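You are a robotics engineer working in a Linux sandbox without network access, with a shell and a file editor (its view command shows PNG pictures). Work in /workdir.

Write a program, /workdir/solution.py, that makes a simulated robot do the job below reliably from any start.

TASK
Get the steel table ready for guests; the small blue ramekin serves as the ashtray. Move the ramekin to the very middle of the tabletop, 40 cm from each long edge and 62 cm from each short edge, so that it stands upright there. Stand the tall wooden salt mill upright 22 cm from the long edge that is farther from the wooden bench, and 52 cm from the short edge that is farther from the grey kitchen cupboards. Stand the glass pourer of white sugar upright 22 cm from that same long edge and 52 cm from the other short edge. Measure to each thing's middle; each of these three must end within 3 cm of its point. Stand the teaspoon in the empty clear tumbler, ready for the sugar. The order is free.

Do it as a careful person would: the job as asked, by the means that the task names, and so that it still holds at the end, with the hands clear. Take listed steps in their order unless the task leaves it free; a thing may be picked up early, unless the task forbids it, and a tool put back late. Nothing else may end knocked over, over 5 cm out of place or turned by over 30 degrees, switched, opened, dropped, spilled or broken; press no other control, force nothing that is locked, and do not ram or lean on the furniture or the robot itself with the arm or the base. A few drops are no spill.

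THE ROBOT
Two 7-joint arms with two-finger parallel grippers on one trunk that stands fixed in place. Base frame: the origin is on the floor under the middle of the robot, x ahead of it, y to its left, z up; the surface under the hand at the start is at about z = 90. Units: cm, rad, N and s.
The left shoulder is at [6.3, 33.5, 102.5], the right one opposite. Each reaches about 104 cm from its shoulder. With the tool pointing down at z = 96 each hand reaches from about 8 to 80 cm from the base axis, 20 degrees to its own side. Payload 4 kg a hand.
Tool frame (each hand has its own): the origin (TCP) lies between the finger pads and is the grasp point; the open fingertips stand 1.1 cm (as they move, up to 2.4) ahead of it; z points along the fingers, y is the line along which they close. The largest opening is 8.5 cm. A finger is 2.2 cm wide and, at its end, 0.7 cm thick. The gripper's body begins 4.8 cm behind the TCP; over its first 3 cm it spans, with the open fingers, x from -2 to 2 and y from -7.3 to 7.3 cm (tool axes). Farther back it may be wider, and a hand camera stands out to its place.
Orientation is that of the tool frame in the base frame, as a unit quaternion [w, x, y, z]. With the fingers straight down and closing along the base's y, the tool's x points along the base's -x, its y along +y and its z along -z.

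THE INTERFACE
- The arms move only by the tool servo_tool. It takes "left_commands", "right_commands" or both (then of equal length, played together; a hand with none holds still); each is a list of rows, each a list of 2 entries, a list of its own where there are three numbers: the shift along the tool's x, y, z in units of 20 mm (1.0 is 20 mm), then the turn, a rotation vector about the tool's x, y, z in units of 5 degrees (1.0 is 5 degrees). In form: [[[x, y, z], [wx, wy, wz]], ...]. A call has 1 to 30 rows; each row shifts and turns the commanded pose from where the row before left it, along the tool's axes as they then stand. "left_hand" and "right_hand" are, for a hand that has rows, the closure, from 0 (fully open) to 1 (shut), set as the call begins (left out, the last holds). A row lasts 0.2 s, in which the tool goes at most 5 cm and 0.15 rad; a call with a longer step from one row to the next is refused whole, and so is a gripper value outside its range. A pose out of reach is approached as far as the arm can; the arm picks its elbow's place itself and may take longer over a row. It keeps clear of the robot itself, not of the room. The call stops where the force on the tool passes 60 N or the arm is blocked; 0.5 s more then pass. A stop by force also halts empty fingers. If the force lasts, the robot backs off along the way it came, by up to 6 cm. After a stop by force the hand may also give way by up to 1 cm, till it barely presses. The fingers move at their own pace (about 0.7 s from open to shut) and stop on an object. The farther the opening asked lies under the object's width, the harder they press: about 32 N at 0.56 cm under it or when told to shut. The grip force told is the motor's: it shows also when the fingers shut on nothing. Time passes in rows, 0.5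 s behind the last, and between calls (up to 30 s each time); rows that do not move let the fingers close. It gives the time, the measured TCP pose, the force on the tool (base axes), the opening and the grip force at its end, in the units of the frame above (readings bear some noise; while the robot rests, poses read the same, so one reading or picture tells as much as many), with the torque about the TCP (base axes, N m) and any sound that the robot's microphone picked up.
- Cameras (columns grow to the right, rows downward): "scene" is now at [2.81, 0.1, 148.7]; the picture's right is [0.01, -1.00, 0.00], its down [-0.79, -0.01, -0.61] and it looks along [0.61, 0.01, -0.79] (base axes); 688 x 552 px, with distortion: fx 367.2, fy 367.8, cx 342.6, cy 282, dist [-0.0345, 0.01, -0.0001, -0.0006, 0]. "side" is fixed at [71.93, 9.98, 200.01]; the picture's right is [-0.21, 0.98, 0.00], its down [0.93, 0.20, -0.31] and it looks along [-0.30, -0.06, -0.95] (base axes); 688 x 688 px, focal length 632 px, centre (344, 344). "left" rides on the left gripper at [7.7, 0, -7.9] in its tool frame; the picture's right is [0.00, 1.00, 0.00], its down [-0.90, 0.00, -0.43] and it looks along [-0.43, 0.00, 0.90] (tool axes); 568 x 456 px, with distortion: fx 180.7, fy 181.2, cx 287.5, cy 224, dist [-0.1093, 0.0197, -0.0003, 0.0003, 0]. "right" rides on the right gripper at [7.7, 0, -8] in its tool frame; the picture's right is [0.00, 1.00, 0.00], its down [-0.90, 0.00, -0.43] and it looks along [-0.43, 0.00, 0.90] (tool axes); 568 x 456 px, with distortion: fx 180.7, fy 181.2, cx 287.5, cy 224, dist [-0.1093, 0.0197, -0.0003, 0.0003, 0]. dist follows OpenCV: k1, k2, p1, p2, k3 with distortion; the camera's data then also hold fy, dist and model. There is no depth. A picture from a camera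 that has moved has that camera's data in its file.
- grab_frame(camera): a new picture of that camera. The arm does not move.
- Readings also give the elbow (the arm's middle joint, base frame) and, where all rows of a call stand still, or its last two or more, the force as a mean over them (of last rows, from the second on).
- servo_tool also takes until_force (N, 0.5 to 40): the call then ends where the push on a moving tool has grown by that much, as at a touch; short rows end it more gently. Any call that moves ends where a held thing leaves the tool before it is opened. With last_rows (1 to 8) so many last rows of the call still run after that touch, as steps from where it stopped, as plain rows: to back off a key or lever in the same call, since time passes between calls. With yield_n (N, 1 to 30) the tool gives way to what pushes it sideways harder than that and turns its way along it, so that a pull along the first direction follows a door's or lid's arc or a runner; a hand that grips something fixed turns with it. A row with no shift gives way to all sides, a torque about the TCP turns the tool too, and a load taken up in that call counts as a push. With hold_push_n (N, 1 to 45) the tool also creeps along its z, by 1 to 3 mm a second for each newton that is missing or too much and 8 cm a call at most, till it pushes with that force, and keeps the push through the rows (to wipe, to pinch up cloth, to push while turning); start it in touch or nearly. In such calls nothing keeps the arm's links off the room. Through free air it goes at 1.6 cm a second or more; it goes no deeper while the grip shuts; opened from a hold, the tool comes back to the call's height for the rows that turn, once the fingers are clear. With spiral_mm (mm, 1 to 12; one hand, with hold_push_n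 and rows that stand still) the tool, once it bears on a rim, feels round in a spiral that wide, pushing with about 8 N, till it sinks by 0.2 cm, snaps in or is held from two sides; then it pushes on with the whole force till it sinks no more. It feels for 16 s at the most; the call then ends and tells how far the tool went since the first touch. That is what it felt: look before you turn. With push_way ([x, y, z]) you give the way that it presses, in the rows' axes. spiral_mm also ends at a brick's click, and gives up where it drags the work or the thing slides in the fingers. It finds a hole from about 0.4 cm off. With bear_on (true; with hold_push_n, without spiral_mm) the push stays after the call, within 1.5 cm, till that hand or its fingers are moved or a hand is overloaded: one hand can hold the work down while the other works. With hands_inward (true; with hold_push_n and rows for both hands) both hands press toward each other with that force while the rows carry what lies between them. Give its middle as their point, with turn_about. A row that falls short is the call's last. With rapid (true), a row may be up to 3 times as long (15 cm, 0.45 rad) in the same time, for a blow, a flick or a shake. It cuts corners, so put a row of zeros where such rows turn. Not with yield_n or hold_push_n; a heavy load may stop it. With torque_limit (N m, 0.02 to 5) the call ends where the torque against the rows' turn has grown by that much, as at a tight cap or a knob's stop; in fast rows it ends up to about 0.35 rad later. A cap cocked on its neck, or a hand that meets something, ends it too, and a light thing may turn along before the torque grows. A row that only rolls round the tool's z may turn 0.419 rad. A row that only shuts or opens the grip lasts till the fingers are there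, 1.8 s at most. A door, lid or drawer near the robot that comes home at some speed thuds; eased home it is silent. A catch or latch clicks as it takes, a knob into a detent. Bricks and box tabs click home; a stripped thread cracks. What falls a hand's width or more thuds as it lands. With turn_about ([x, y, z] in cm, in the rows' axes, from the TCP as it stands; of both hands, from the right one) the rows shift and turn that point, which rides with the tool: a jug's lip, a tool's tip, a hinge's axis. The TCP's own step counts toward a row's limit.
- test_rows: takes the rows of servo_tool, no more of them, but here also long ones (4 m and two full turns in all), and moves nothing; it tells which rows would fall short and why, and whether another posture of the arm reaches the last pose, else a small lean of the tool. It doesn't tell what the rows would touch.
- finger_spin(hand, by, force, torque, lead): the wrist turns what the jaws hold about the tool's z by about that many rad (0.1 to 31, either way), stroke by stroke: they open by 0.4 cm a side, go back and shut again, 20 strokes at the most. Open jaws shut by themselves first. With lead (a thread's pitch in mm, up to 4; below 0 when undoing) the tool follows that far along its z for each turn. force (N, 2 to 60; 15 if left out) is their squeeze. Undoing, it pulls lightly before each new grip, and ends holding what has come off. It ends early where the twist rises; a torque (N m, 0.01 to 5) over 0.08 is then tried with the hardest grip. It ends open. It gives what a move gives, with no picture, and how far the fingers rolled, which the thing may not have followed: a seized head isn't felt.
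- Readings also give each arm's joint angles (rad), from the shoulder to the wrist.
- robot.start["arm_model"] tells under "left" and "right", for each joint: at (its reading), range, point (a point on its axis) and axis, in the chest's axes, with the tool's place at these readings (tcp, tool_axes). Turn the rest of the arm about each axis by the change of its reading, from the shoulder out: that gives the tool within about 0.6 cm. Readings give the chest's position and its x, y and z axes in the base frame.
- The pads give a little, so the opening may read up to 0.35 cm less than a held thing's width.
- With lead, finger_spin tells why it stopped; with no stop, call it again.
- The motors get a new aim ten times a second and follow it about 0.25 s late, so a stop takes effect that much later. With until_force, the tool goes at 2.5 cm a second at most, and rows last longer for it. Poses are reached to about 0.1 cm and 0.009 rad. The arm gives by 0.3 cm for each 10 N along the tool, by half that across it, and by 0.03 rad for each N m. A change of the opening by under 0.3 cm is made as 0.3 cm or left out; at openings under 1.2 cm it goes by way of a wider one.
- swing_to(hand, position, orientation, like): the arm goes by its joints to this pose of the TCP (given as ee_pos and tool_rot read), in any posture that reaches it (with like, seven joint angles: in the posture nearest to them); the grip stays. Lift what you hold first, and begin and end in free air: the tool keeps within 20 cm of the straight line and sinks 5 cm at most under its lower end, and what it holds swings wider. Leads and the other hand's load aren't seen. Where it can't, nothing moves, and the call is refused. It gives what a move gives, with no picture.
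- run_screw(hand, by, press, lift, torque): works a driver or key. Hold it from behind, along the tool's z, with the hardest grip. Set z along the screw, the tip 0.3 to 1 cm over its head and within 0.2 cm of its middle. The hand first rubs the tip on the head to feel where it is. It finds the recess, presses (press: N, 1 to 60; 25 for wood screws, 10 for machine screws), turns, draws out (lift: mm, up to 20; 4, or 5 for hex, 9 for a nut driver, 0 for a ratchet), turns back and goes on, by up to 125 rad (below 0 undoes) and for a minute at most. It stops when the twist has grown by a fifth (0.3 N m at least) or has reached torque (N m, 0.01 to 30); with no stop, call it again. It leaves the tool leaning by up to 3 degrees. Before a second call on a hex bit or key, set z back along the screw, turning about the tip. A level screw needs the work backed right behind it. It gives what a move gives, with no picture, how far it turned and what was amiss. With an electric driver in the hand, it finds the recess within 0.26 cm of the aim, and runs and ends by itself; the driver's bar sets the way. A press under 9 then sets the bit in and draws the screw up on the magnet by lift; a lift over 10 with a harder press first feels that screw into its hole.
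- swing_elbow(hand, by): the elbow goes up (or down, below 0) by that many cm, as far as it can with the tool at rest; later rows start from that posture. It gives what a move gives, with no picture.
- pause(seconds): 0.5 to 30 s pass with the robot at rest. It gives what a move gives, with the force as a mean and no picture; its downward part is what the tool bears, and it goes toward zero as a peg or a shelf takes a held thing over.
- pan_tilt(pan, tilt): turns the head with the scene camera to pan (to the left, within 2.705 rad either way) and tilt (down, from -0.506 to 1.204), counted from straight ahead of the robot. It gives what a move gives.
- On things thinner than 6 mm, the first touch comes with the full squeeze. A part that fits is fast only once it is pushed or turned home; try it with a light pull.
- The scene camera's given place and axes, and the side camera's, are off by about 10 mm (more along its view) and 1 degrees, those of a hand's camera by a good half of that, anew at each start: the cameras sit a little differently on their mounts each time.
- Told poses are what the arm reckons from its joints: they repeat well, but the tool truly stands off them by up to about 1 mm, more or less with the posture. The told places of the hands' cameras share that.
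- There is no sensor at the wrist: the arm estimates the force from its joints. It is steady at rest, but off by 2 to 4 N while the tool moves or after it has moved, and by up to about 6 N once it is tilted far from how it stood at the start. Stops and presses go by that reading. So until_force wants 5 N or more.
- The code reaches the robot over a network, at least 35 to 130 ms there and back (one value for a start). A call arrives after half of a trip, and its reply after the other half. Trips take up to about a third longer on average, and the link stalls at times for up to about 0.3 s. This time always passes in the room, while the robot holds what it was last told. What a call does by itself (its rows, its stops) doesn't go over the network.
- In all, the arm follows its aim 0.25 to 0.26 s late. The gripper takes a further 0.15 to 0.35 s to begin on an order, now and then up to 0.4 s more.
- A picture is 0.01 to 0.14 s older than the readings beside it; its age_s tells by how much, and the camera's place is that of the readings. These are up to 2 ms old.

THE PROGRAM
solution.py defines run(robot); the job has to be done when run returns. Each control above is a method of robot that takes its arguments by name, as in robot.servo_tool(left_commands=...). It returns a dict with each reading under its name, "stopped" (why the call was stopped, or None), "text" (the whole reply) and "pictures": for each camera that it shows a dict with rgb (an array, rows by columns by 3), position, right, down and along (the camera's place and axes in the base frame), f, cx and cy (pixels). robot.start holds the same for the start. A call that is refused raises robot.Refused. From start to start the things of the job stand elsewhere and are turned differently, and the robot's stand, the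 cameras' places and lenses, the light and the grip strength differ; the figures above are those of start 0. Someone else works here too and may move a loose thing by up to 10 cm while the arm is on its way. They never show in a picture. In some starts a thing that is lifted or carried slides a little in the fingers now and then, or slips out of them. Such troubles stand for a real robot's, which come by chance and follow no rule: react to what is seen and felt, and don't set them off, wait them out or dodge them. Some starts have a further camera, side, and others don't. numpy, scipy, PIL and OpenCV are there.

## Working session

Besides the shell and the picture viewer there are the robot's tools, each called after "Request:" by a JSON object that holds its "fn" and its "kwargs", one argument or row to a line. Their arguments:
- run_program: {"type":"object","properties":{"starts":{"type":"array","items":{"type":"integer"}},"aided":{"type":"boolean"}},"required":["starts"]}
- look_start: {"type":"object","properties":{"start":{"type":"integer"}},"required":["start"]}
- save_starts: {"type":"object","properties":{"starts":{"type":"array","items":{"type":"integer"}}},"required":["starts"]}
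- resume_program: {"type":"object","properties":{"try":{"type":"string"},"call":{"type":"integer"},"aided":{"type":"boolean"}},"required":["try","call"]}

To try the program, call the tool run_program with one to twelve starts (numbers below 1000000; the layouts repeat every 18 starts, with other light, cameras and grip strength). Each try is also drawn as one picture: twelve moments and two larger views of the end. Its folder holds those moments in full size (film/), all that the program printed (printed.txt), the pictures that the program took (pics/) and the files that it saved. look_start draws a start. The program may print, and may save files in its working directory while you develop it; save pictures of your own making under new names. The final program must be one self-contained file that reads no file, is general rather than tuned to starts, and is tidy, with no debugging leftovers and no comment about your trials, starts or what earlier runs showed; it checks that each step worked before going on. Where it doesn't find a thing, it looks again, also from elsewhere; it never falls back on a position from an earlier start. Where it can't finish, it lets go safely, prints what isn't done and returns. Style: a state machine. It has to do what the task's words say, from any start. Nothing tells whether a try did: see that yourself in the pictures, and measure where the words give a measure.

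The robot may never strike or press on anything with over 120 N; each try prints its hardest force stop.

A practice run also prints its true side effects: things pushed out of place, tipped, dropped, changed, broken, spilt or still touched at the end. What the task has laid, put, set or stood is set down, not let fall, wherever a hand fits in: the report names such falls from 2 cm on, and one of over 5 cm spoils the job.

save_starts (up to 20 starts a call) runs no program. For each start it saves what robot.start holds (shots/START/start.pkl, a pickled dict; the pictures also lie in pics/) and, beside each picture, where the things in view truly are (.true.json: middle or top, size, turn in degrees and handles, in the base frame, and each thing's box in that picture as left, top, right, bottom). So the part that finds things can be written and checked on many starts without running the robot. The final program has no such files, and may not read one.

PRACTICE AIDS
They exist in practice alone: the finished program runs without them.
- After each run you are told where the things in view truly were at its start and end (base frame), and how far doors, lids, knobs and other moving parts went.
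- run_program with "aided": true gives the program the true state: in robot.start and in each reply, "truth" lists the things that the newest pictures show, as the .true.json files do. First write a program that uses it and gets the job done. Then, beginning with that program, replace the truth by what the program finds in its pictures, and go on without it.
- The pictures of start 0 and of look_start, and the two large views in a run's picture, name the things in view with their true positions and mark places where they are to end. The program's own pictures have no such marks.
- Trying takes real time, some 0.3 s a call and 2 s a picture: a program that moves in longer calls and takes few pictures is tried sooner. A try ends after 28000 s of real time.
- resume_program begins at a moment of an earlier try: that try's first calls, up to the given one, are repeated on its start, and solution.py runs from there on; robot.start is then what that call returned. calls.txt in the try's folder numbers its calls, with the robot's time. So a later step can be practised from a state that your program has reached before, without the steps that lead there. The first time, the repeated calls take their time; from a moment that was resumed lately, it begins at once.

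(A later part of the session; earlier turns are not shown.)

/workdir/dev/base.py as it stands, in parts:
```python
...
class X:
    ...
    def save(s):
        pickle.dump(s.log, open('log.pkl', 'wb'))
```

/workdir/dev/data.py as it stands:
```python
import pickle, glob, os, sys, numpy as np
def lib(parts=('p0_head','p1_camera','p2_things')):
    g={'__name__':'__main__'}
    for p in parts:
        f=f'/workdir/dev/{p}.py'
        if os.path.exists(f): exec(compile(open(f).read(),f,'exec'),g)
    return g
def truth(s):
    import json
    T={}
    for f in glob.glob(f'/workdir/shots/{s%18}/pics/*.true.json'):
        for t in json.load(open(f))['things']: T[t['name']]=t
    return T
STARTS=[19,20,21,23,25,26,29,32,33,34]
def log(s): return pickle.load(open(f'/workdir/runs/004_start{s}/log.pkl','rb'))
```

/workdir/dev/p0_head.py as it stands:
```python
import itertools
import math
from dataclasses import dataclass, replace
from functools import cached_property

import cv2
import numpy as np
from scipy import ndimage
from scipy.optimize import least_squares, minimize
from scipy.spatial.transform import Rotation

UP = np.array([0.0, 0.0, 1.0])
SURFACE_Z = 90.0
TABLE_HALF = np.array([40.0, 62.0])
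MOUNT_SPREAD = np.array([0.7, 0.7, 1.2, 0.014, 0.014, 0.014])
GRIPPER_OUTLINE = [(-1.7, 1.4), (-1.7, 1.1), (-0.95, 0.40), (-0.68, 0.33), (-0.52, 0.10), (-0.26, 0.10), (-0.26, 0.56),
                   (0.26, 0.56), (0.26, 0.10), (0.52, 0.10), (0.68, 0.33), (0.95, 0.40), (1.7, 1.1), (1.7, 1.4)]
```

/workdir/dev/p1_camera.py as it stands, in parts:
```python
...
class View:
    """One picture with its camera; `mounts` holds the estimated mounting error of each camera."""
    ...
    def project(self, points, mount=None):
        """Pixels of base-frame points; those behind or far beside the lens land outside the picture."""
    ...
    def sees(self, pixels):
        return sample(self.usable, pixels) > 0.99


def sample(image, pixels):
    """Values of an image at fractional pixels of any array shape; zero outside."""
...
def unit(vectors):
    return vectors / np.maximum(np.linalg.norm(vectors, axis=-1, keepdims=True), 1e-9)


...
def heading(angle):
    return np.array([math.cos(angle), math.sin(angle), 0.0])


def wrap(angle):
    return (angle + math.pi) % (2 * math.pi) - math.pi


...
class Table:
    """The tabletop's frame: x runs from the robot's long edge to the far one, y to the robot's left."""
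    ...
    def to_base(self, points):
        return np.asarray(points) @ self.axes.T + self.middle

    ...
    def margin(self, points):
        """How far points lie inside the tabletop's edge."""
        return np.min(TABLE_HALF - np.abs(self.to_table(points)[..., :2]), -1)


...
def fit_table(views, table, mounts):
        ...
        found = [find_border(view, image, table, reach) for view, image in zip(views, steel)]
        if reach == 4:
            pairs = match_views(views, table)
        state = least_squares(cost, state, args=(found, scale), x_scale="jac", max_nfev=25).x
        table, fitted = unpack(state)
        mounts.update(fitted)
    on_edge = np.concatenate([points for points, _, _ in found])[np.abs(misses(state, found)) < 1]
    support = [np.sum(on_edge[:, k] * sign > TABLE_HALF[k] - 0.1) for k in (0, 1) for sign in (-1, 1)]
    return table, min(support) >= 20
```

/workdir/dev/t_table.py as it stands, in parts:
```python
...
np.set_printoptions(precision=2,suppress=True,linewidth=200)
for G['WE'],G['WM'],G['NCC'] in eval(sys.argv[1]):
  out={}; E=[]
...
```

View /tmp/a.png

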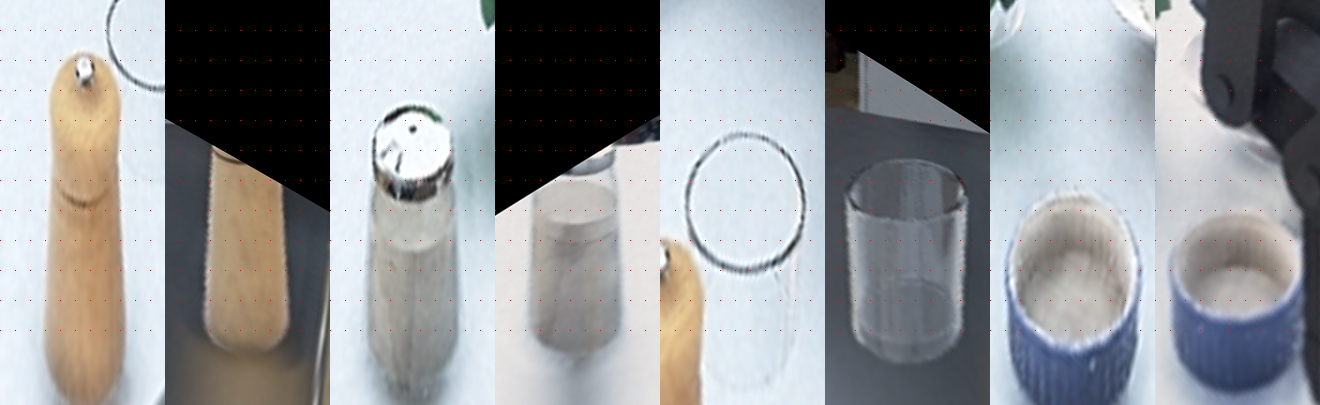

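View /tmp/b.png

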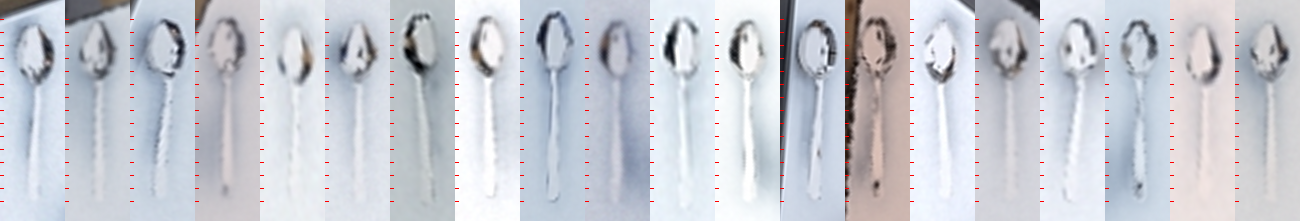

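```bash
cd /workdir/dev
python3 - <<'EOF'
s=open('p1_camera.py').read()
s=s.replace('/ WE','/ 5.0').replace('/ WM','/ 0.7').replace('> NCC','> 0.75')
s=s.replace("return table, min(support) >= 20","return table, sorted(support)[1] >= 20 and min(support) >= 5")
open('p1_camera.py','w').write(s)
EOF
cat > p2_things.py <<'EOF'


# ---------------------------------------------------------------- the things

@dataclass(frozen=True)
class Shape:
    """A round thing, as (height, radius) pairs from its foot up."""
    wall: tuple
    rims: tuple = ()
    seams: tuple = ()
    head: tuple = ()
    colour: str = ""
    height: float = 0.0
    wall_weight: float = 1.0

    @property
    def radius(self):
        return max(r for _, r in self.wall)


SHAPES = {
    MILL: Shape(wall=((0.3, 2.8), (12.5, 2.15)), seams=((0.3, 2.75),), head=(15.0, 2.35), rims=((17.5, 0.55),),
                colour="wood", height=18.0),
    RAMEKIN: Shape(wall=((0.2, 4.1), (4.4, 4.45)), rims=((4.5, 4.4), (4.5, 4.0)), seams=((0.2, 4.1),),
                   colour="blue", height=4.6),
    POURER: Shape(wall=((0.3, 3.35), (10.5, 2.9)), rims=((12.8, 2.7),), seams=((11.6, 2.75), (0.3, 3.3)),
                  height=13.5),
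    TUMBLER: Shape(wall=((0.3, 3.4), (9.2, 3.95)), rims=((9.2, 3.85),), seams=((0.2, 3.3),), height=9.2,
                   wall_weight=0.3),
}


@dataclass(frozen=True)
class Sighting:
    """Where a thing is: its middle on the table, and its heading if it lies (toward the top, or the spoon's bowl)."""
    x: float
    y: float
    yaw: float = 0.0
    lying: bool = False
    score: float = 0.0

    @property
    def xy(self):
        return np.array([self.x, self.y])


class Evidence:
    """Edge and colour maps of one view, which outlines are matched against."""

    def __init__(self, view, table):
        self.view, self.table = view, table
        self.eye = view.pose()[0].astype(np.float32)
        spots = np.stack(np.meshgrid(np.arange(-38.0, 0), np.arange(-55.0, 56), [0.0]), -1).reshape(-1, 3)
        pixels = view.project(table.to_base(spots))
        pixels = pixels[view.sees(pixels)]
        pixels = pixels if len(pixels) > 50 else np.argwhere(view.usable > 0)[::97, ::-1]

        smooth = cv2.GaussianBlur(view.rgb, (0, 0), 0.7)
        detail = smooth - cv2.GaussianBlur(view.rgb, (0, 0), 4)
        dx, dy = (cv2.Scharr(detail, -1, *order) / 32 for order in ((1, 0), (0, 1)))
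        xx, yy, xy = (cv2.GaussianBlur((a * b).mean(-1), (0, 0), 0.7) for a, b in ((dx, dx), (dy, dy), (dx, dy)))
        energy = xx + yy
        floor = EK * np.percentile(sample(energy, pixels), 40) + E0
        self.edges = np.dstack([yy - xx, -2 * xy]) / (energy + floor)[..., None].astype(np.float32)
        self.faint = np.dstack([yy - xx, -2 * xy]) / (energy + 0.2 * floor)[..., None].astype(np.float32)
        self.busy = cv2.GaussianBlur(energy / (energy + 60), (0, 0), 1.5)
        self.grey = smooth.mean(-1)
        self.grain = float(math.sqrt(floor))

        logs = np.log(smooth + 12)
        red, green, blue = np.moveaxis(logs - np.median(sample(logs, pixels), 0), -1, 0)
        self.colours = {
            "blue": np.clip((blue - red - 0.12) / 0.2, 0, 1),
            "wood": np.clip((red - blue - 0.35) / 0.2, 0, 1) * np.clip((red - green - 0.1) / 0.08, 0, 1),
            "green": np.clip((green - np.maximum(red, blue) - 0.1) / 0.1, 0, 1),
        }
        self.colours["any"] = np.maximum.reduce(list(self.colours.values()))
        self.open = view.usable.copy()

    def hide(self, points, spare=2):
        """Leaves out what lies behind a body, given by points on its hull."""
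        pixels = self.view.project(points)
        if np.abs(pixels).max() < 2000:
            hull = cv2.convexHull(np.round(pixels).astype(np.int32))
            cv2.fillConvexPoly(self.open, hull, 0)
            cv2.polylines(self.open, [hull], True, 0, 2 * spare + 1)

    def edge_sums(self, edges, points, tangents, weights):
        """Weighted edge agreement along outlines, and the weight that is in sight."""
        pixels = self.view.project(points)
        way = unit(self.view.project(points + 0.2 * tangents) - pixels)
        found = sample(edges, pixels)
        agree = found[..., 0] * (way[..., 0] ** 2 - way[..., 1] ** 2) + found[..., 1] * 2 * way[..., 0] * way[..., 1]
        shown = weights * sample(self.open, pixels)
        return np.sum(agree * shown, -1), np.sum(shown, -1)

    def mean(self, image, points):
        pixels = self.view.project(points)
        shown = sample(self.open, pixels)
        return np.sum(sample(image, pixels) * shown, -1) / (np.sum(shown, -1) + 0.5)


def body_frames(name, poses, lying, table):
    """Foot points and axes of a round thing for an array of (x, y, yaw)."""
    shape = SHAPES[name]
    feet = np.column_stack([poses[:, :2], np.full(len(poses), table.z)])
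    axes = np.tile(UP, (len(poses), 1))
    if lying:
        axes = np.column_stack([np.cos(poses[:, 2]), np.sin(poses[:, 2]), np.zeros(len(poses))])
        feet = feet - axes * shape.height / 2 + UP * (shape.radius - 0.2)
    return feet.astype(np.float32)[:, None], axes.astype(np.float32)[:, None]


def score_round(name, evidence, poses, lying):
    """How well a round thing at each pose explains a view, and which share of it is in sight."""
    shape = SHAPES[name]
    foot, axis = body_frames(name, poses, lying, evidence.table)
    eye_height = np.sum((evidence.eye - foot) * axis, -1, keepdims=True)
    toward = evidence.eye - foot - eye_height * axis + np.float32(1e-3)
    eye_range, toward = np.linalg.norm(toward, axis=-1, keepdims=True), unit(toward)
    side = np.cross(axis, toward)
    (z0, r0), (z1, r1) = shape.wall
    slope = (r1 - r0) / (z1 - z0)
    grazing = (r0 + slope * (eye_height - z0)) / eye_range
    parts = []

    steps = np.linspace(0.06, 0.94, int(z1 - z0) + 2, dtype=np.float32)[:, None]
    heights, radii = z0 + steps * (z1 - z0), r0 + steps * (r1 - r0)
    cosine = np.clip(grazing, -1, 1)
    slant = eye_range / np.hypot(eye_range, eye_height - z1 / 2)
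    for sign in (-1, 1):
        radial = cosine * toward + sign * np.sqrt(1 - cosine ** 2) * side
        points = foot + heights * axis + radii * radial
        weight = shape.wall_weight * slant * (np.abs(grazing) < 0.9) * np.ones_like(steps)
        parts.append((points, np.broadcast_to(axis + slope * radial, points.shape), weight))

    turn = np.linspace(0, 2 * math.pi, 24, endpoint=False, dtype=np.float32)[:, None]
    radial, tangent = np.cos(turn) * toward + np.sin(turn) * side, np.cos(turn) * side - np.sin(turn) * toward
    facing = np.cos(turn) > np.maximum(grazing, 0) + 0.1
    for z, r in shape.rims:
        parts.append((foot + z * axis + r * radial, tangent, (facing | (eye_height > z)) * np.float32(r / 3)))
    for z, r in shape.seams:
        parts.append((foot + z * axis + r * radial, tangent, facing * np.float32(shape.wall_weight * r / 4)))
    skin = [foot + heights * axis + radii * (math.cos(a) * toward + math.sin(a) * side) for a in (-0.6, 0, 0.6)]
    if shape.head:
        z, r = shape.head
        over = np.cross(unit(evidence.eye - foot - z * axis), side)
        radial, tangent = np.cos(turn) * over + np.sin(turn) * side, np.cos(turn) * side - np.sin(turn) * over
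        parts.append((foot + z * axis + r * radial, tangent,
                      (np.sum(radial * axis, -1, keepdims=True) > -0.25) * np.float32(r / 3)))
        skin.append(foot + z * axis + 0.7 * r * radial)

    points, tangents, weights = (np.concatenate(column, 1) for column in zip(*parts))
    agree, shown = evidence.edge_sums(evidence.edges, points, tangents, weights[..., 0])
    share = shown / weights.sum((1, 2))
    score = agree / (shown + 1)
    skin = np.concatenate(skin, 1)
    if name == MILL:
        score *= evidence.mean(evidence.colours["wood"], skin)
    elif name == RAMEKIN:
        blue = evidence.mean(evidence.colours["blue"], skin)
        score *= np.where(grazing[:, 0, 0] < 0.6, 0.4 + 0.6 * blue, 1.0)
    else:
        z, r = shape.rims[0]
        lid = foot + z * axis + r * radial
        score *= 1 - evidence.mean(evidence.colours["any"], skin)
        score *= np.clip(0.3 + 1.5 * evidence.mean(evidence.busy, lid), 0, 1)
    return score, share


def spoon_points(poses, table, along, across):
    """Base-frame points of spoons at an array of (x, y, yaw), from offsets along and across them."""
    cos, sin = np.cos(poses[:, 2:3]), np.sin(poses[:, 2:3])
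    height = table.z + np.interp(along, *SPOON_HEIGHTS)
    return np.stack([poses[:, :1] + along * cos - across * sin, poses[:, 1:2] + along * sin + across * cos,
                     np.broadcast_to(height, (len(poses), len(along)))], -1).astype(np.float32)


def score_spoon(evidence, poses):
    """A glittering oval bowl with a thin streak of a handle behind it."""
    table = evidence.table
    turn = np.linspace(0, 2 * math.pi, 20, endpoint=False)
    rim = spoon_points(poses, table, BOWL[0] + BOWL[1] * np.cos(turn), BOWL[2] * np.sin(turn))
    agree, shown = evidence.edge_sums(evidence.edges, rim, unit(np.roll(rim, -1, 1) - np.roll(rim, 1, 1)), 1.0)
    bowl, share = agree / (shown + 1), shown / len(turn)
    glitter = evidence.mean(evidence.busy, rim)
    around = spoon_points(poses, table, BOWL[0] + (BOWL[1] + 1.6) * np.cos(turn), (BOWL[2] + 1.6) * np.sin(turn))
    alone = 1 - evidence.mean(evidence.busy, around)

    along = np.linspace(-6.5, 1.5, 17)
    width = np.interp(along, (-6.5, 1.5), (HW0, HW1))
    left, middle, right = (spoon_points(poses, table, along, k * width) for k in (1, 0, -1))
    way = unit(np.gradient(middle, axis=1))
    sides = [evidence.edge_sums(evidence.faint, edge, way, 1.0) for edge in (left, right)]
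    streak = (sides[0][0] + sides[1][0]) / (sides[0][1] + sides[1][1] + 1)
    centre = evidence.mean(evidence.grey, middle)
    flanks = [centre - evidence.mean(evidence.grey, spoon_points(poses, table, along, k * (width + 0.3))) for k in (-1, 1)]
    ridge = np.maximum(np.minimum(*flanks), 0)
    handle = 0.6 * np.maximum(streak, 0) + 0.4 * ridge / (ridge + 2 * evidence.grain)
    plain = 1 - evidence.mean(evidence.colours["any"], np.concatenate([rim, middle], 1))
    score = np.sqrt(np.maximum(bowl, 0) * np.clip(0.2 + 2 * glitter, 0, 1) * (handle + 0.02)) * alone * plain
    return score, np.minimum(share, 0.3 + sides[0][1] / len(along))


def score_poses(name, evidences, poses, lying):
    """The score of each pose, averaged over the views that show it."""
    total, seen = np.zeros(len(poses)), np.zeros(len(poses))
    for evidence, start in itertools.product(evidences, range(0, len(poses), 2000)):
        some = slice(start, start + 2000)
        score, share = (score_spoon(evidence, poses[some]) if name == SPOON
                        else score_round(name, evidence, poses[some], lying))
        weight = np.clip((share - 0.25) / 0.4, 0, 1)
        total[some] += weight * score
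        seen[some] += weight
    return total / np.maximum(seen, 1)


def refine(name, evidences, pose, lying, step):
    """Climbs from a pose to the best one near it."""
    turns = (-0.15, 0, 0.15) if lying else (0,)
    moves = np.array(list(itertools.product((-1, 0, 1), (-1, 0, 1), turns)))
    score = 0.0
    for _ in range(30):
        poses = pose + step * moves
        scores = score_poses(name, evidences, poses, lying)
        best = scores.argmax()
        if scores[best] <= score + 1e-6:
            step /= 2
        pose, score = poses[best], scores[best]
        if step < 0.04:
            break
    return Sighting(float(pose[0]), float(pose[1]), float(wrap(pose[2])), lying, float(score))


def search(name, evidences, spots, lying, step):
    """The best sighting of a thing whose middle (the spoon's bowl) is near one of the spots."""
    table = evidences[0].table
    yaws = np.radians(np.arange(0, 360, 10 if name == SPOON else 15)) if lying else np.zeros(1)
    if lying:
        height, cue = (0.7, "busy") if name == SPOON else (SHAPES[name].radius, SHAPES[name].colour)
        probe = np.column_stack([spots, np.full(len(spots), table.z + height)])[:, None]
        probe = probe + 1.2 * np.array([heading(a) for a in np.arange(8) * math.pi / 4])
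        if cue:
            promise = np.max([e.mean(e.busy if cue == "busy" else e.colours[cue], probe) for e in evidences], 0)
            spots = spots[promise > 0.12]
    poses = np.column_stack([np.repeat(spots, len(yaws), 0), np.tile(yaws, len(spots))])
    if name == SPOON:
        poses[:, :2] -= BOWL[0] * np.column_stack([np.cos(poses[:, 2]), np.sin(poses[:, 2])])
    scores, found = score_poses(name, evidences, poses, lying), [Sighting(0, 0)]
    while len(found) < 7 and scores.max(initial=0) > 0:
        pose = poses[scores.argmax()]
        found.append(refine(name, evidences, pose, lying, step / 2))
        scores[(np.linalg.norm(poses[:, :2] - pose[:2], axis=1) < 1.5) & (np.abs(wrap(poses[:, 2] - pose[2])) < 0.4)] = 0
    return sorted(found, key=lambda s: -s.score)


def hull_points(name, sighting, table):
    """Points on the hull of a thing as it was seen."""
    pose = np.array([[sighting.x, sighting.y, sighting.yaw]])
    if name == SPOON:
        return spoon_points(pose, table, np.array([-7, -7, 4.5, 4.5, 7]), np.array([-0.5, 0.5, -1.5, 1.5, 0]))[0]
    shape = SHAPES[name]
    foot, axis = (a[0, 0] for a in body_frames(name, pose, sighting.lying, table))
    first = unit(np.cross(axis, UP + 0.01 * heading(sighting.yaw)))
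    turn = np.linspace(0, 2 * math.pi, 16, endpoint=False)[:, None]
    radial = np.cos(turn) * first + np.sin(turn) * np.cross(axis, first)
    circles = shape.wall + shape.rims + (((shape.head[0] + 1, shape.head[1]),) if shape.head else ())
    return np.concatenate([foot + z * axis + r * radial for z, r in circles])
EOF
cat >> p0_head.py <<'EOF'
MILL, RAMEKIN, POURER, TUMBLER, SPOON = "salt mill", "ramekin", "sugar pourer", "tumbler", "teaspoon"
EK, E0 = 6, 4
BOWL = (4.6, 2.3, 1.35)
SPOON_HEIGHTS = ((-7, -1, 2, 7), (0.4, 1.0, 0.8, 1.0))
HW0, HW1 = 0.45, 0.25
EOF
cat > t_find.py <<'EOF'
from data import *; import time
G=lib(); globals().update(G)
np.set_printoptions(precision=2,suppress=True,linewidth=200)
cal=pickle.load(open('/tmp/cal.pkl','rb'))
CL={POURER:8,RAMEKIN:9,MILL:10,TUMBLER:11,SPOON:12}
mode=sys.argv[1]
R={}
for s in STARTS:
    L=log(s); mid,yaw,mounts=cal[s]; t=Table(mid[0],mid[1],yaw,mid[2]); T=truth(s)
    ev=Evidence(View(L[7]['cam'],L[7]['pic'],mounts),t)
    for name in (MILL,RAMEKIN,POURER,TUMBLER,SPOON):
        c=np.array(T[name]['centre'][:2]); t0=time.time()
        if mode=='scene':
            step=0.7; sp=t.to_base(np.stack(np.meshgrid(np.arange(-39,10,step),np.arange(-61,61,step),[0.]),-1).reshape(-1,3))[:,:2]
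        else:
            ev=Evidence(View(L[CL[name]]['cam'],L[CL[name]]['pic'],mounts),t)
            step=0.4; sp=c+np.stack(np.meshgrid(np.arange(-12,12,step),np.arange(-12,12,step)),-1).reshape(-1,2)
        f=search(name,[ev],sp,name==SPOON,step)
        good=[q for q in f if np.linalg.norm(q.xy-c)<2 and (name!=SPOON or abs(wrap(q.yaw-np.radians(T[name]['yaw'])))<0.3)]
        bad=[q for q in f if q not in good]
        g=good[0] if good else Sighting(0,0)
        R.setdefault(name,[]).append([g.score,bad[0].score,*(g.xy-c),np.degrees(wrap(g.yaw-np.radians(T[name]['yaw']))) if name==SPOON else 0,time.time()-t0])
        if name!=TUMBLER and name!=SPOON: ev.hide(hull_points(name,f[0],t))
for n,r in R.items():
    r=np.array(r); print(n,'\n  true ',r[:,0],'\n  false',r[:,1],'\n  dx',r[:,2],'dy',r[:,3],'t',r[:,5].mean().round(1))
    if n==SPOON: print('  yaw',r[:,4].round())
EOF
sed -i "s/for G\['WE'\],G\['WM'\],G\['NCC'\] in eval(sys.argv\[1\])/for G['WE'],G['WM'] in [(0,0)]/" t_table.py; python3 t_table.py | head -1
python3 t_find.py scene; python3 t_find.py hand
```

```text
0 0 [ 0.16  0.12 -0.04  0.06  1.    2.64  0.   -0.16  0.26 -0.33  0.04 -0.41] [0.08 0.19 0.03 0.18 0.   0.3  0.43 0.25 0.49 0.3  0.21 0.59]
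salt mill 
  true  [0.39 0.51 0.34 0.58 0.44 0.49 0.6  0.4  0.45 0.35] 
  false [0.18 0.22 0.16 0.   0.22 0.   0.   0.21 0.   0.17] 
  dx [ 0.31 -0.42 -0.09  0.26  0.52 -0.04  0.47  0.19  0.54  0.47] dy [ 0.1   0.19  0.2  -0.4  -0.25 -0.12 -0.24  0.01 -0.47 -0.24] t 0.2
ramekin 
  true  [0.8  0.72 0.79 0.73 0.78 0.67 0.73 0.72 0.73 0.67] 
  false [0.29 0.24 0.25 0.24 0.33 0.33 0.3  0.26 0.26 0.28] 
  dx [ 0.28  0.07  0.15  0.13  0.43 -0.18  0.34  0.03  0.24  0.04] dy [ 0.04 -0.01  0.16  0.32  0.03 -0.02  0.09 -0.04  0.08 -0.13] t 0.2
sugar pourer 
  true  [0.6  0.67 0.74 0.66 0.76 0.74 0.81 0.72 0.72 0.72] 
  false [0.27 0.37 0.32 0.33 0.33 0.35 0.28 0.3  0.28 0.29] 
  dx [ 0.45 -0.13  0.15  0.44  0.39  0.01  0.41  0.26  0.47 -0.09] dy [ 0.15  0.23  0.21  0.35  0.37  0.08  0.22  0.17  0.08 -0.11] t 0.2
tumbler 
  true  [0.75 0.68 0.73 0.63 0.86 0.84 0.8  0.71 0.67 0.73] 
  false [0.34 0.39 0.38 0.3  0.32 0.34 0.35 0.41 0.37 0.35] 
  dx [-0.11 -0.31  0.25 -0.21  0.26 -0.03  0.   -0.23 -0.14  0.64] dy [ 0.24  0.26  0.14  0.   -0.16 -0.17 -0.29  0.27 -0.12 -0.08] t 0.2
teaspoon 
  true  [0.5  0.56 0.48 0.62 0.67 0.57 0.53 0.58 0.53 0.6 ] 
  false [0.4  0.39 0.36 0.35 0.4  0.33 0.41 0.36 0.36 0.4 ] 
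  dx [ 0.3   0.02  0.44  0.06  0.93  0.43 -0.83  0.23  0.47  0.39] dy [ 0.1   0.37  0.17 -0.02  0.01  0.25  0.55  0.18  0.57  0.09] t 1.5
  yaw [ -1.  -2.  -1.   2.   0.   3. -10.   2.  -0.   0.]
salt mill 
  true  [0.47 0.42 0.12 0.54 0.32 0.33 0.59 0.27 0.31 0.14] 
  false [0.   0.   0.03 0.09 0.   0.06 0.   0.   0.05 0.01] 
  dx [0.2  0.1  0.4  0.25 0.1  0.3  0.15 0.15 0.45 0.65] dy [ 0.1   0.15  0.1  -0.15  0.1  -0.1   0.15  0.25 -0.05  0.1 ] t 0.1
ramekin 
  true  [0.73 0.67 0.8  0.79 0.82 0.8  0.87 0.81 0.76 0.86] 
  false [0.   0.   0.   0.32 0.   0.   0.   0.3  0.33 0.  ] 
  dx [ 0.3   0.    0.15  0.45 -0.2   0.4   0.3   0.25  0.25  0.2 ] dy [-0.35 -0.3  -0.1  -0.1  -0.35  0.   -0.3  -0.15  0.05  0.  ] t 0.1
sugar pourer 
  true  [0.72 0.84 0.88 0.84 0.87 0.87 0.88 0.67 0.81 0.89] 
  false [0.4  0.22 0.43 0.22 0.17 0.54 0.46 0.28 0.09 0.16] 
  dx [ 0.3   0.   -0.15  0.05 -0.05  0.15  0.    0.2  -0.1  -0.1 ] dy [-0.4   0.15 -0.05 -0.05 -0.1   0.2  -0.1  -0.15  0.05 -0.1 ] t 0.1
tumbler 
  true  [0.94 0.94 0.94 0.94 0.91 0.94 0.94 0.94 0.94 0.93] 
  false [0.14 0.2  0.28 0.25 0.15 0.2  0.28 0.16 0.15 0.18] 
  dx [-0.05  0.   -0.1   0.   -0.05 -0.25  0.2  -0.15  0.3   0.25] dy [ 0.2  -0.15 -0.05  0.1  -0.15 -0.25  0.3  -0.2   0.    0.3 ] t 0.1
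teaspoon 
  true  [0.52 0.48 0.6  0.67 0.68 0.72 0.48 0.51 0.62 0.64] 
  false [0.3  0.38 0.31 0.31 0.23 0.29 0.44 0.32 0.36 0.22] 
  dx [-0.03 -0.18  0.02  0.24  0.33  0.38 -0.05 -0.18  0.2   0.1 ] dy [ 0.18  0.43  0.03 -0.23  0.13  0.02  0.5   0.06  0.52  0.2 ] t 0.5
  yaw [-0.  0.  1.  1. -0.  1. -0.  1.  0.  1.]
```

```bash
cd /workdir/dev; cat > t_shape.py <<'EOF'
from data import *; import time
G=lib(); globals().update(G)
np.set_printoptions(precision=2,suppress=True,linewidth=200)
cal=pickle.load(open('/tmp/cal.pkl','rb'))
E=[]; cols={MILL:[],RAMEKIN:[]}
for s in STARTS:
    L=log(s); mid,yaw,mounts=cal[s]; t=Table(mid[0],mid[1],yaw,mid[2]); T=truth(s)
    for i in (3,4,5,6,7,8,9,10,11,12):
        v=View(L[i]['cam'],L[i]['pic'],mounts); e=Evidence(v,t)
        if i in (7,10):
            c=np.array(T[MILL]['centre']); 
            px=v.project(t.to_base(np.stack(np.meshgrid(np.arange(-38.0, 0), np.arange(-55.0, 56), [0.0]), -1).reshape(-1, 3))); px=px[v.sees(px)]
            lg=np.log(v.rgb+12); ref=np.median(sample(lg,px),0)
            for p in ([c[0]-2,c[1],95],[c[0]-1.5,c[1],106]):
                r,g,b=sample(lg,v.project(np.array([p],float)))[0]-ref; cols[MILL].append((r-b,r-g))
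        one=np.ones((1,1),np.float32)
        e.faint=e.grey=e.busy=None; e.colours={'wood':1,'blue':1,'any':0}; e.busy=1; v.rgb=None; v.usable=None
        e.mean=lambda im,p: np.full(len(p),float(im))
        E.append((e,T))
print(np.array(cols[MILL]).reshape(-1,8))
def flat(sh): return np.array([x for f in (sh.wall,sh.rims,sh.seams) for p in f for x in p]+list(sh.head),float)
def build(sh,v):
    v=[round(float(x),2) for x in v]; it=iter(v); P=lambda f: tuple((next(it),next(it)) for _ in f)
    return replace(sh,wall=P(sh.wall),rims=P(sh.rims),seams=P(sh.seams),head=tuple(next(it) for _ in sh.head))
for name in (MILL,RAMEKIN,POURER,TUMBLER):
    sh=SHAPES[name]
    def f(v):
        SHAPES[name]=build(sh,v); a=b=0
        for e,T in use:
            sc,share=score_round(name,e,np.array([T[name]['centre'][:2]+[0]]),False); a+=sc[0]
        return a/len(use)
    use=[(e,T) for e,T in E if score_round(name,e,np.array([T[name]['centre'][:2]+[0]]),False)[1][0]>0.85]
    v=flat(sh); best=f(v); b0=best
    for st in (0.3,0.15,0.15,0.07,0.07):
        for k in range(len(v)):
            if k in (0,2): continue
            for sg in (-1,1):
                while True:
                    w=v.copy(); w[k]+=sg*st; q=f(w)
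                    if q>best+1e-4 and abs(w[k]-flat(sh)[k])<1.3: v,best=w,q
                    else: break
    print(name,len(use),round(b0,3),round(best,3),build(sh,v))
EOF
python3 t_shape.py
```

```text
[[0.52 0.27 0.51 0.23 0.52 0.25 0.46 0.2 ]
 [0.53 0.25 0.53 0.23 0.52 0.24 0.5  0.23]
 [0.47 0.23 0.43 0.16 0.44 0.16 0.37 0.13]
 [0.61 0.28 0.55 0.23 0.53 0.24 0.49 0.23]
 [0.49 0.25 0.54 0.25 0.5  0.24 0.47 0.24]
 [0.57 0.27 0.47 0.18 0.51 0.2  0.46 0.18]
 [0.57 0.28 0.57 0.24 0.58 0.26 0.53 0.23]
 [0.53 0.26 0.47 0.17 0.5  0.2  0.46 0.18]
 [0.55 0.26 0.51 0.2  0.52 0.24 0.48 0.2 ]
 [0.48 0.22 0.48 0.18 0.44 0.2  0.42 0.18]]
salt mill 55 0.679 0.861 Shape(wall=((0.3, 2.57), (12.5, 2.3)), rims=((18.77, -0.72),), seams=((0.3, 2.6),), head=(15.37, 2.35), colour='wood', height=18.0, wall_weight=1.0)
ramekin 74 0.721 0.77 Shape(wall=((0.2, 4.25), (4.4, 4.52)), rims=((4.65, 4.25), (4.65, 4.3)), seams=((-0.1, 4.1),), head=(), colour='blue', height=4.6, wall_weight=1.0)
sugar pourer 64 0.7 0.719 Shape(wall=((0.3, 3.2), (10.5, 2.9)), rims=((12.87, 2.7),), seams=((11.68, 2.75), (0.9, 3.15)), head=(), colour='', height=13.5, wall_weight=1.0)
tumbler 47 0.733 0.747 Shape(wall=((0.3, 3.25), (9.2, 4.25)), rims=((9.35, 3.77),), seams=((0.2, 2.03),), head=(), colour='', height=9.2, wall_weight=0.3)
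```

```bash
cd /workdir/dev; python3 - <<'EOF'
s=open('p2_things.py').read()
a=s.index('SHAPES = {'); b=s.index('@dataclass(frozen=True)\nclass Sighting')
s=s[:a]+'''SHAPES = {
    MILL: Shape(18.0, 2.8, wall=((0.3, 2.6), (12.5, 2.3)), seams=((0.3, 2.6),), head=(15.3, 2.35), colour="wood"),
    RAMEKIN: Shape(4.6, 4.5, wall=((0.2, 4.2), (4.4, 4.5)), rims=((4.6, 4.4), (4.6, 4.15)), seams=((0.0, 4.1),),
                   colour="blue"),
    POURER: Shape(13.5, 3.4, wall=((0.3, 3.25), (10.5, 2.9)), rims=((12.85, 2.7),), seams=((11.7, 2.75), (0.7, 3.2))),
    TUMBLER: Shape(9.2, 4.0, wall=((0.3, 3.35), (9.2, 4.05)), rims=((9.25, 3.8),), seams=((0.2, 3.3),),
                   wall_weight=0.3),
}


'''+s[b:]
s=s.replace('''    wall: tuple
''','''    height: float
    radius: float
    wall: tuple
''').replace('''    height: float = 0.0
''','').replace('''
    @property
    def radius(self):
        return max(r for _, r in self.wall)
''','')
s=s.replace("np.clip((red - blue - 0.35) / 0.2, 0, 1) * np.clip((red - green - 0.1) / 0.08, 0, 1)","np.clip((red - blue - 0.2) / 0.15, 0, 1) * np.clip((red - green - 0.06) / 0.06, 0, 1)")
s=s.replace('''        self.grey = smooth.mean(-1)
''','''        self.marked = energy > MK * floor
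        self.grey = smooth.mean(-1)
''')
s+='''

def map_clutter(evidences, things):
    """Heights, on a 1 cm grid in the table's frame, of whatever else stands there.

    A place counts as filled where nearly all views show edges or leaves at it."""
    table = evidences[0].table
    axes = [np.arange(-h, h + 1) for h in CLUTTER_HALF] + [np.arange(1.0, 25)]
    cells = table.to_base(np.stack(np.meshgrid(*axes, indexing="ij"), -1)).astype(np.float32)
    filled, seen = np.zeros((2,) + cells.shape[:3], np.float32)
    for evidence in evidences:
        view = evidence.view
        pixels = view.project(cells)
        behind = evidence.eye + (cells - evidence.eye) * ((evidence.eye[2] - table.z) / (evidence.eye[2] - cells[..., 2:]))
        over_table = table.margin(behind) > 1.5
        size = int(view.focal[0] / 80) * 2 + 1
        marks, leaves = (sample(cv2.dilate(mask.astype(np.float32), np.ones((size, size), np.uint8)), pixels)
                         for mask in (evidence.marked, evidence.colours["green"] > 0.5))
        shown = sample(evidence.open, pixels) > 0.99
        seen += shown
        filled += shown * np.maximum(leaves, marks * over_table)
    solid = (filled >= 2.5) & (filled >= FK * seen)
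    for name, sighting in things.items():
        solid &= body_distance(name, sighting, table, cells) > 2.0
    labels, _ = ndimage.label(solid, np.ones((3, 3, 3)))
    solid &= np.bincount(labels.ravel())[labels] >= 40
    heights = np.max(solid * axes[2], -1)
    return ndimage.grey_closing(heights, size=(3, 3))


def body_distance(name, sighting, table, points):
    """Distance of points from a thing, taken as an upright cylinder or a lying capsule."""
    offset = points - np.array([sighting.x, sighting.y, table.z])
    if not sighting.lying:
        shape = SHAPES[name]
        out, over = np.hypot(offset[..., 0], offset[..., 1]) - shape.radius, offset[..., 2] - shape.height
        return np.hypot(np.maximum(out, 0), np.maximum(over, 0)) + np.minimum(np.maximum(out, over), 0)
    half, radius, height = (6.0, 1.3, 0.2) if name == SPOON else (SHAPES[name].height / 2, *[SHAPES[name].radius] * 2)
    axis = heading(sighting.yaw)
    along = np.clip(offset @ axis, -half, half)
    return np.linalg.norm(offset - along[..., None] * axis - height * UP, axis=-1) - radius
'''
open('p2_things.py','w').write(s)
EOF
cat >> p0_head.py <<'EOF'
CLUTTER_HALF = (50, 72)
MK, FK = 0.7, 0.75
EOF
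cat > t_clut.py <<'EOF'
from data import *; import time
G=lib(); globals().update(G)
from PIL import Image
cal=pickle.load(open('/tmp/cal.pkl','rb'))
ims=[]
for s in STARTS:
    L=log(s); mid,yaw,mounts=cal[s]; t=Table(mid[0],mid[1],yaw,mid[2]); T=truth(s)
    th={n:Sighting(*T[n]['centre'][:2],np.radians(T[n]['yaw']),n==SPOON) for n in (MILL,RAMEKIN,POURER,TUMBLER,SPOON)}
    E=[Evidence(View(L[i]['cam'],L[i]['pic'],mounts),t) for i in (0,1,3,4,5,6,7)]
    for e in E:
        for n in th: e.hide(hull_points(n,th[n],t))
    t0=time.time(); H=map_clutter(E,th); dt=time.time()-t0
    im=cv2.applyColorMap((H*10).astype(np.uint8),cv2.COLORMAP_TURBO)[::-1,::-1,::-1].copy()
    im=cv2.resize(im,None,fx=2,fy=2,interpolation=0)
    cv2.circle(im,(145-41,101-7),24,(255,255,255)); cv2.circle(im,(145,101),9,(255,255,255)); cv2.rectangle(im,(21,21),(269,181),(255,255,255))
    ims.append(im)
print(dt)
Image.fromarray(np.vstack([np.hstack(ims[:5]),np.hstack(ims[5:])])).save('/tmp/a.png')
EOF
python3 t_clut.py; python3 t_find.py hand | head -4
```

```text
0.323772668838501
salt mill 
  true  [0.83 0.82 0.72 0.87 0.75 0.8  0.85 0.79 0.82 0.71] 
  false [0.   0.04 0.13 0.18 0.   0.13 0.02 0.02 0.14 0.1 ] 
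  dx [ 0.05 -0.05  0.2   0.05 -0.1   0.    0.   -0.05  0.2   0.3 ] dy [ 0.05  0.05 -0.05 -0.2   0.05 -0.05  0.1   0.1  -0.1   0.1 ] t 0.1
```

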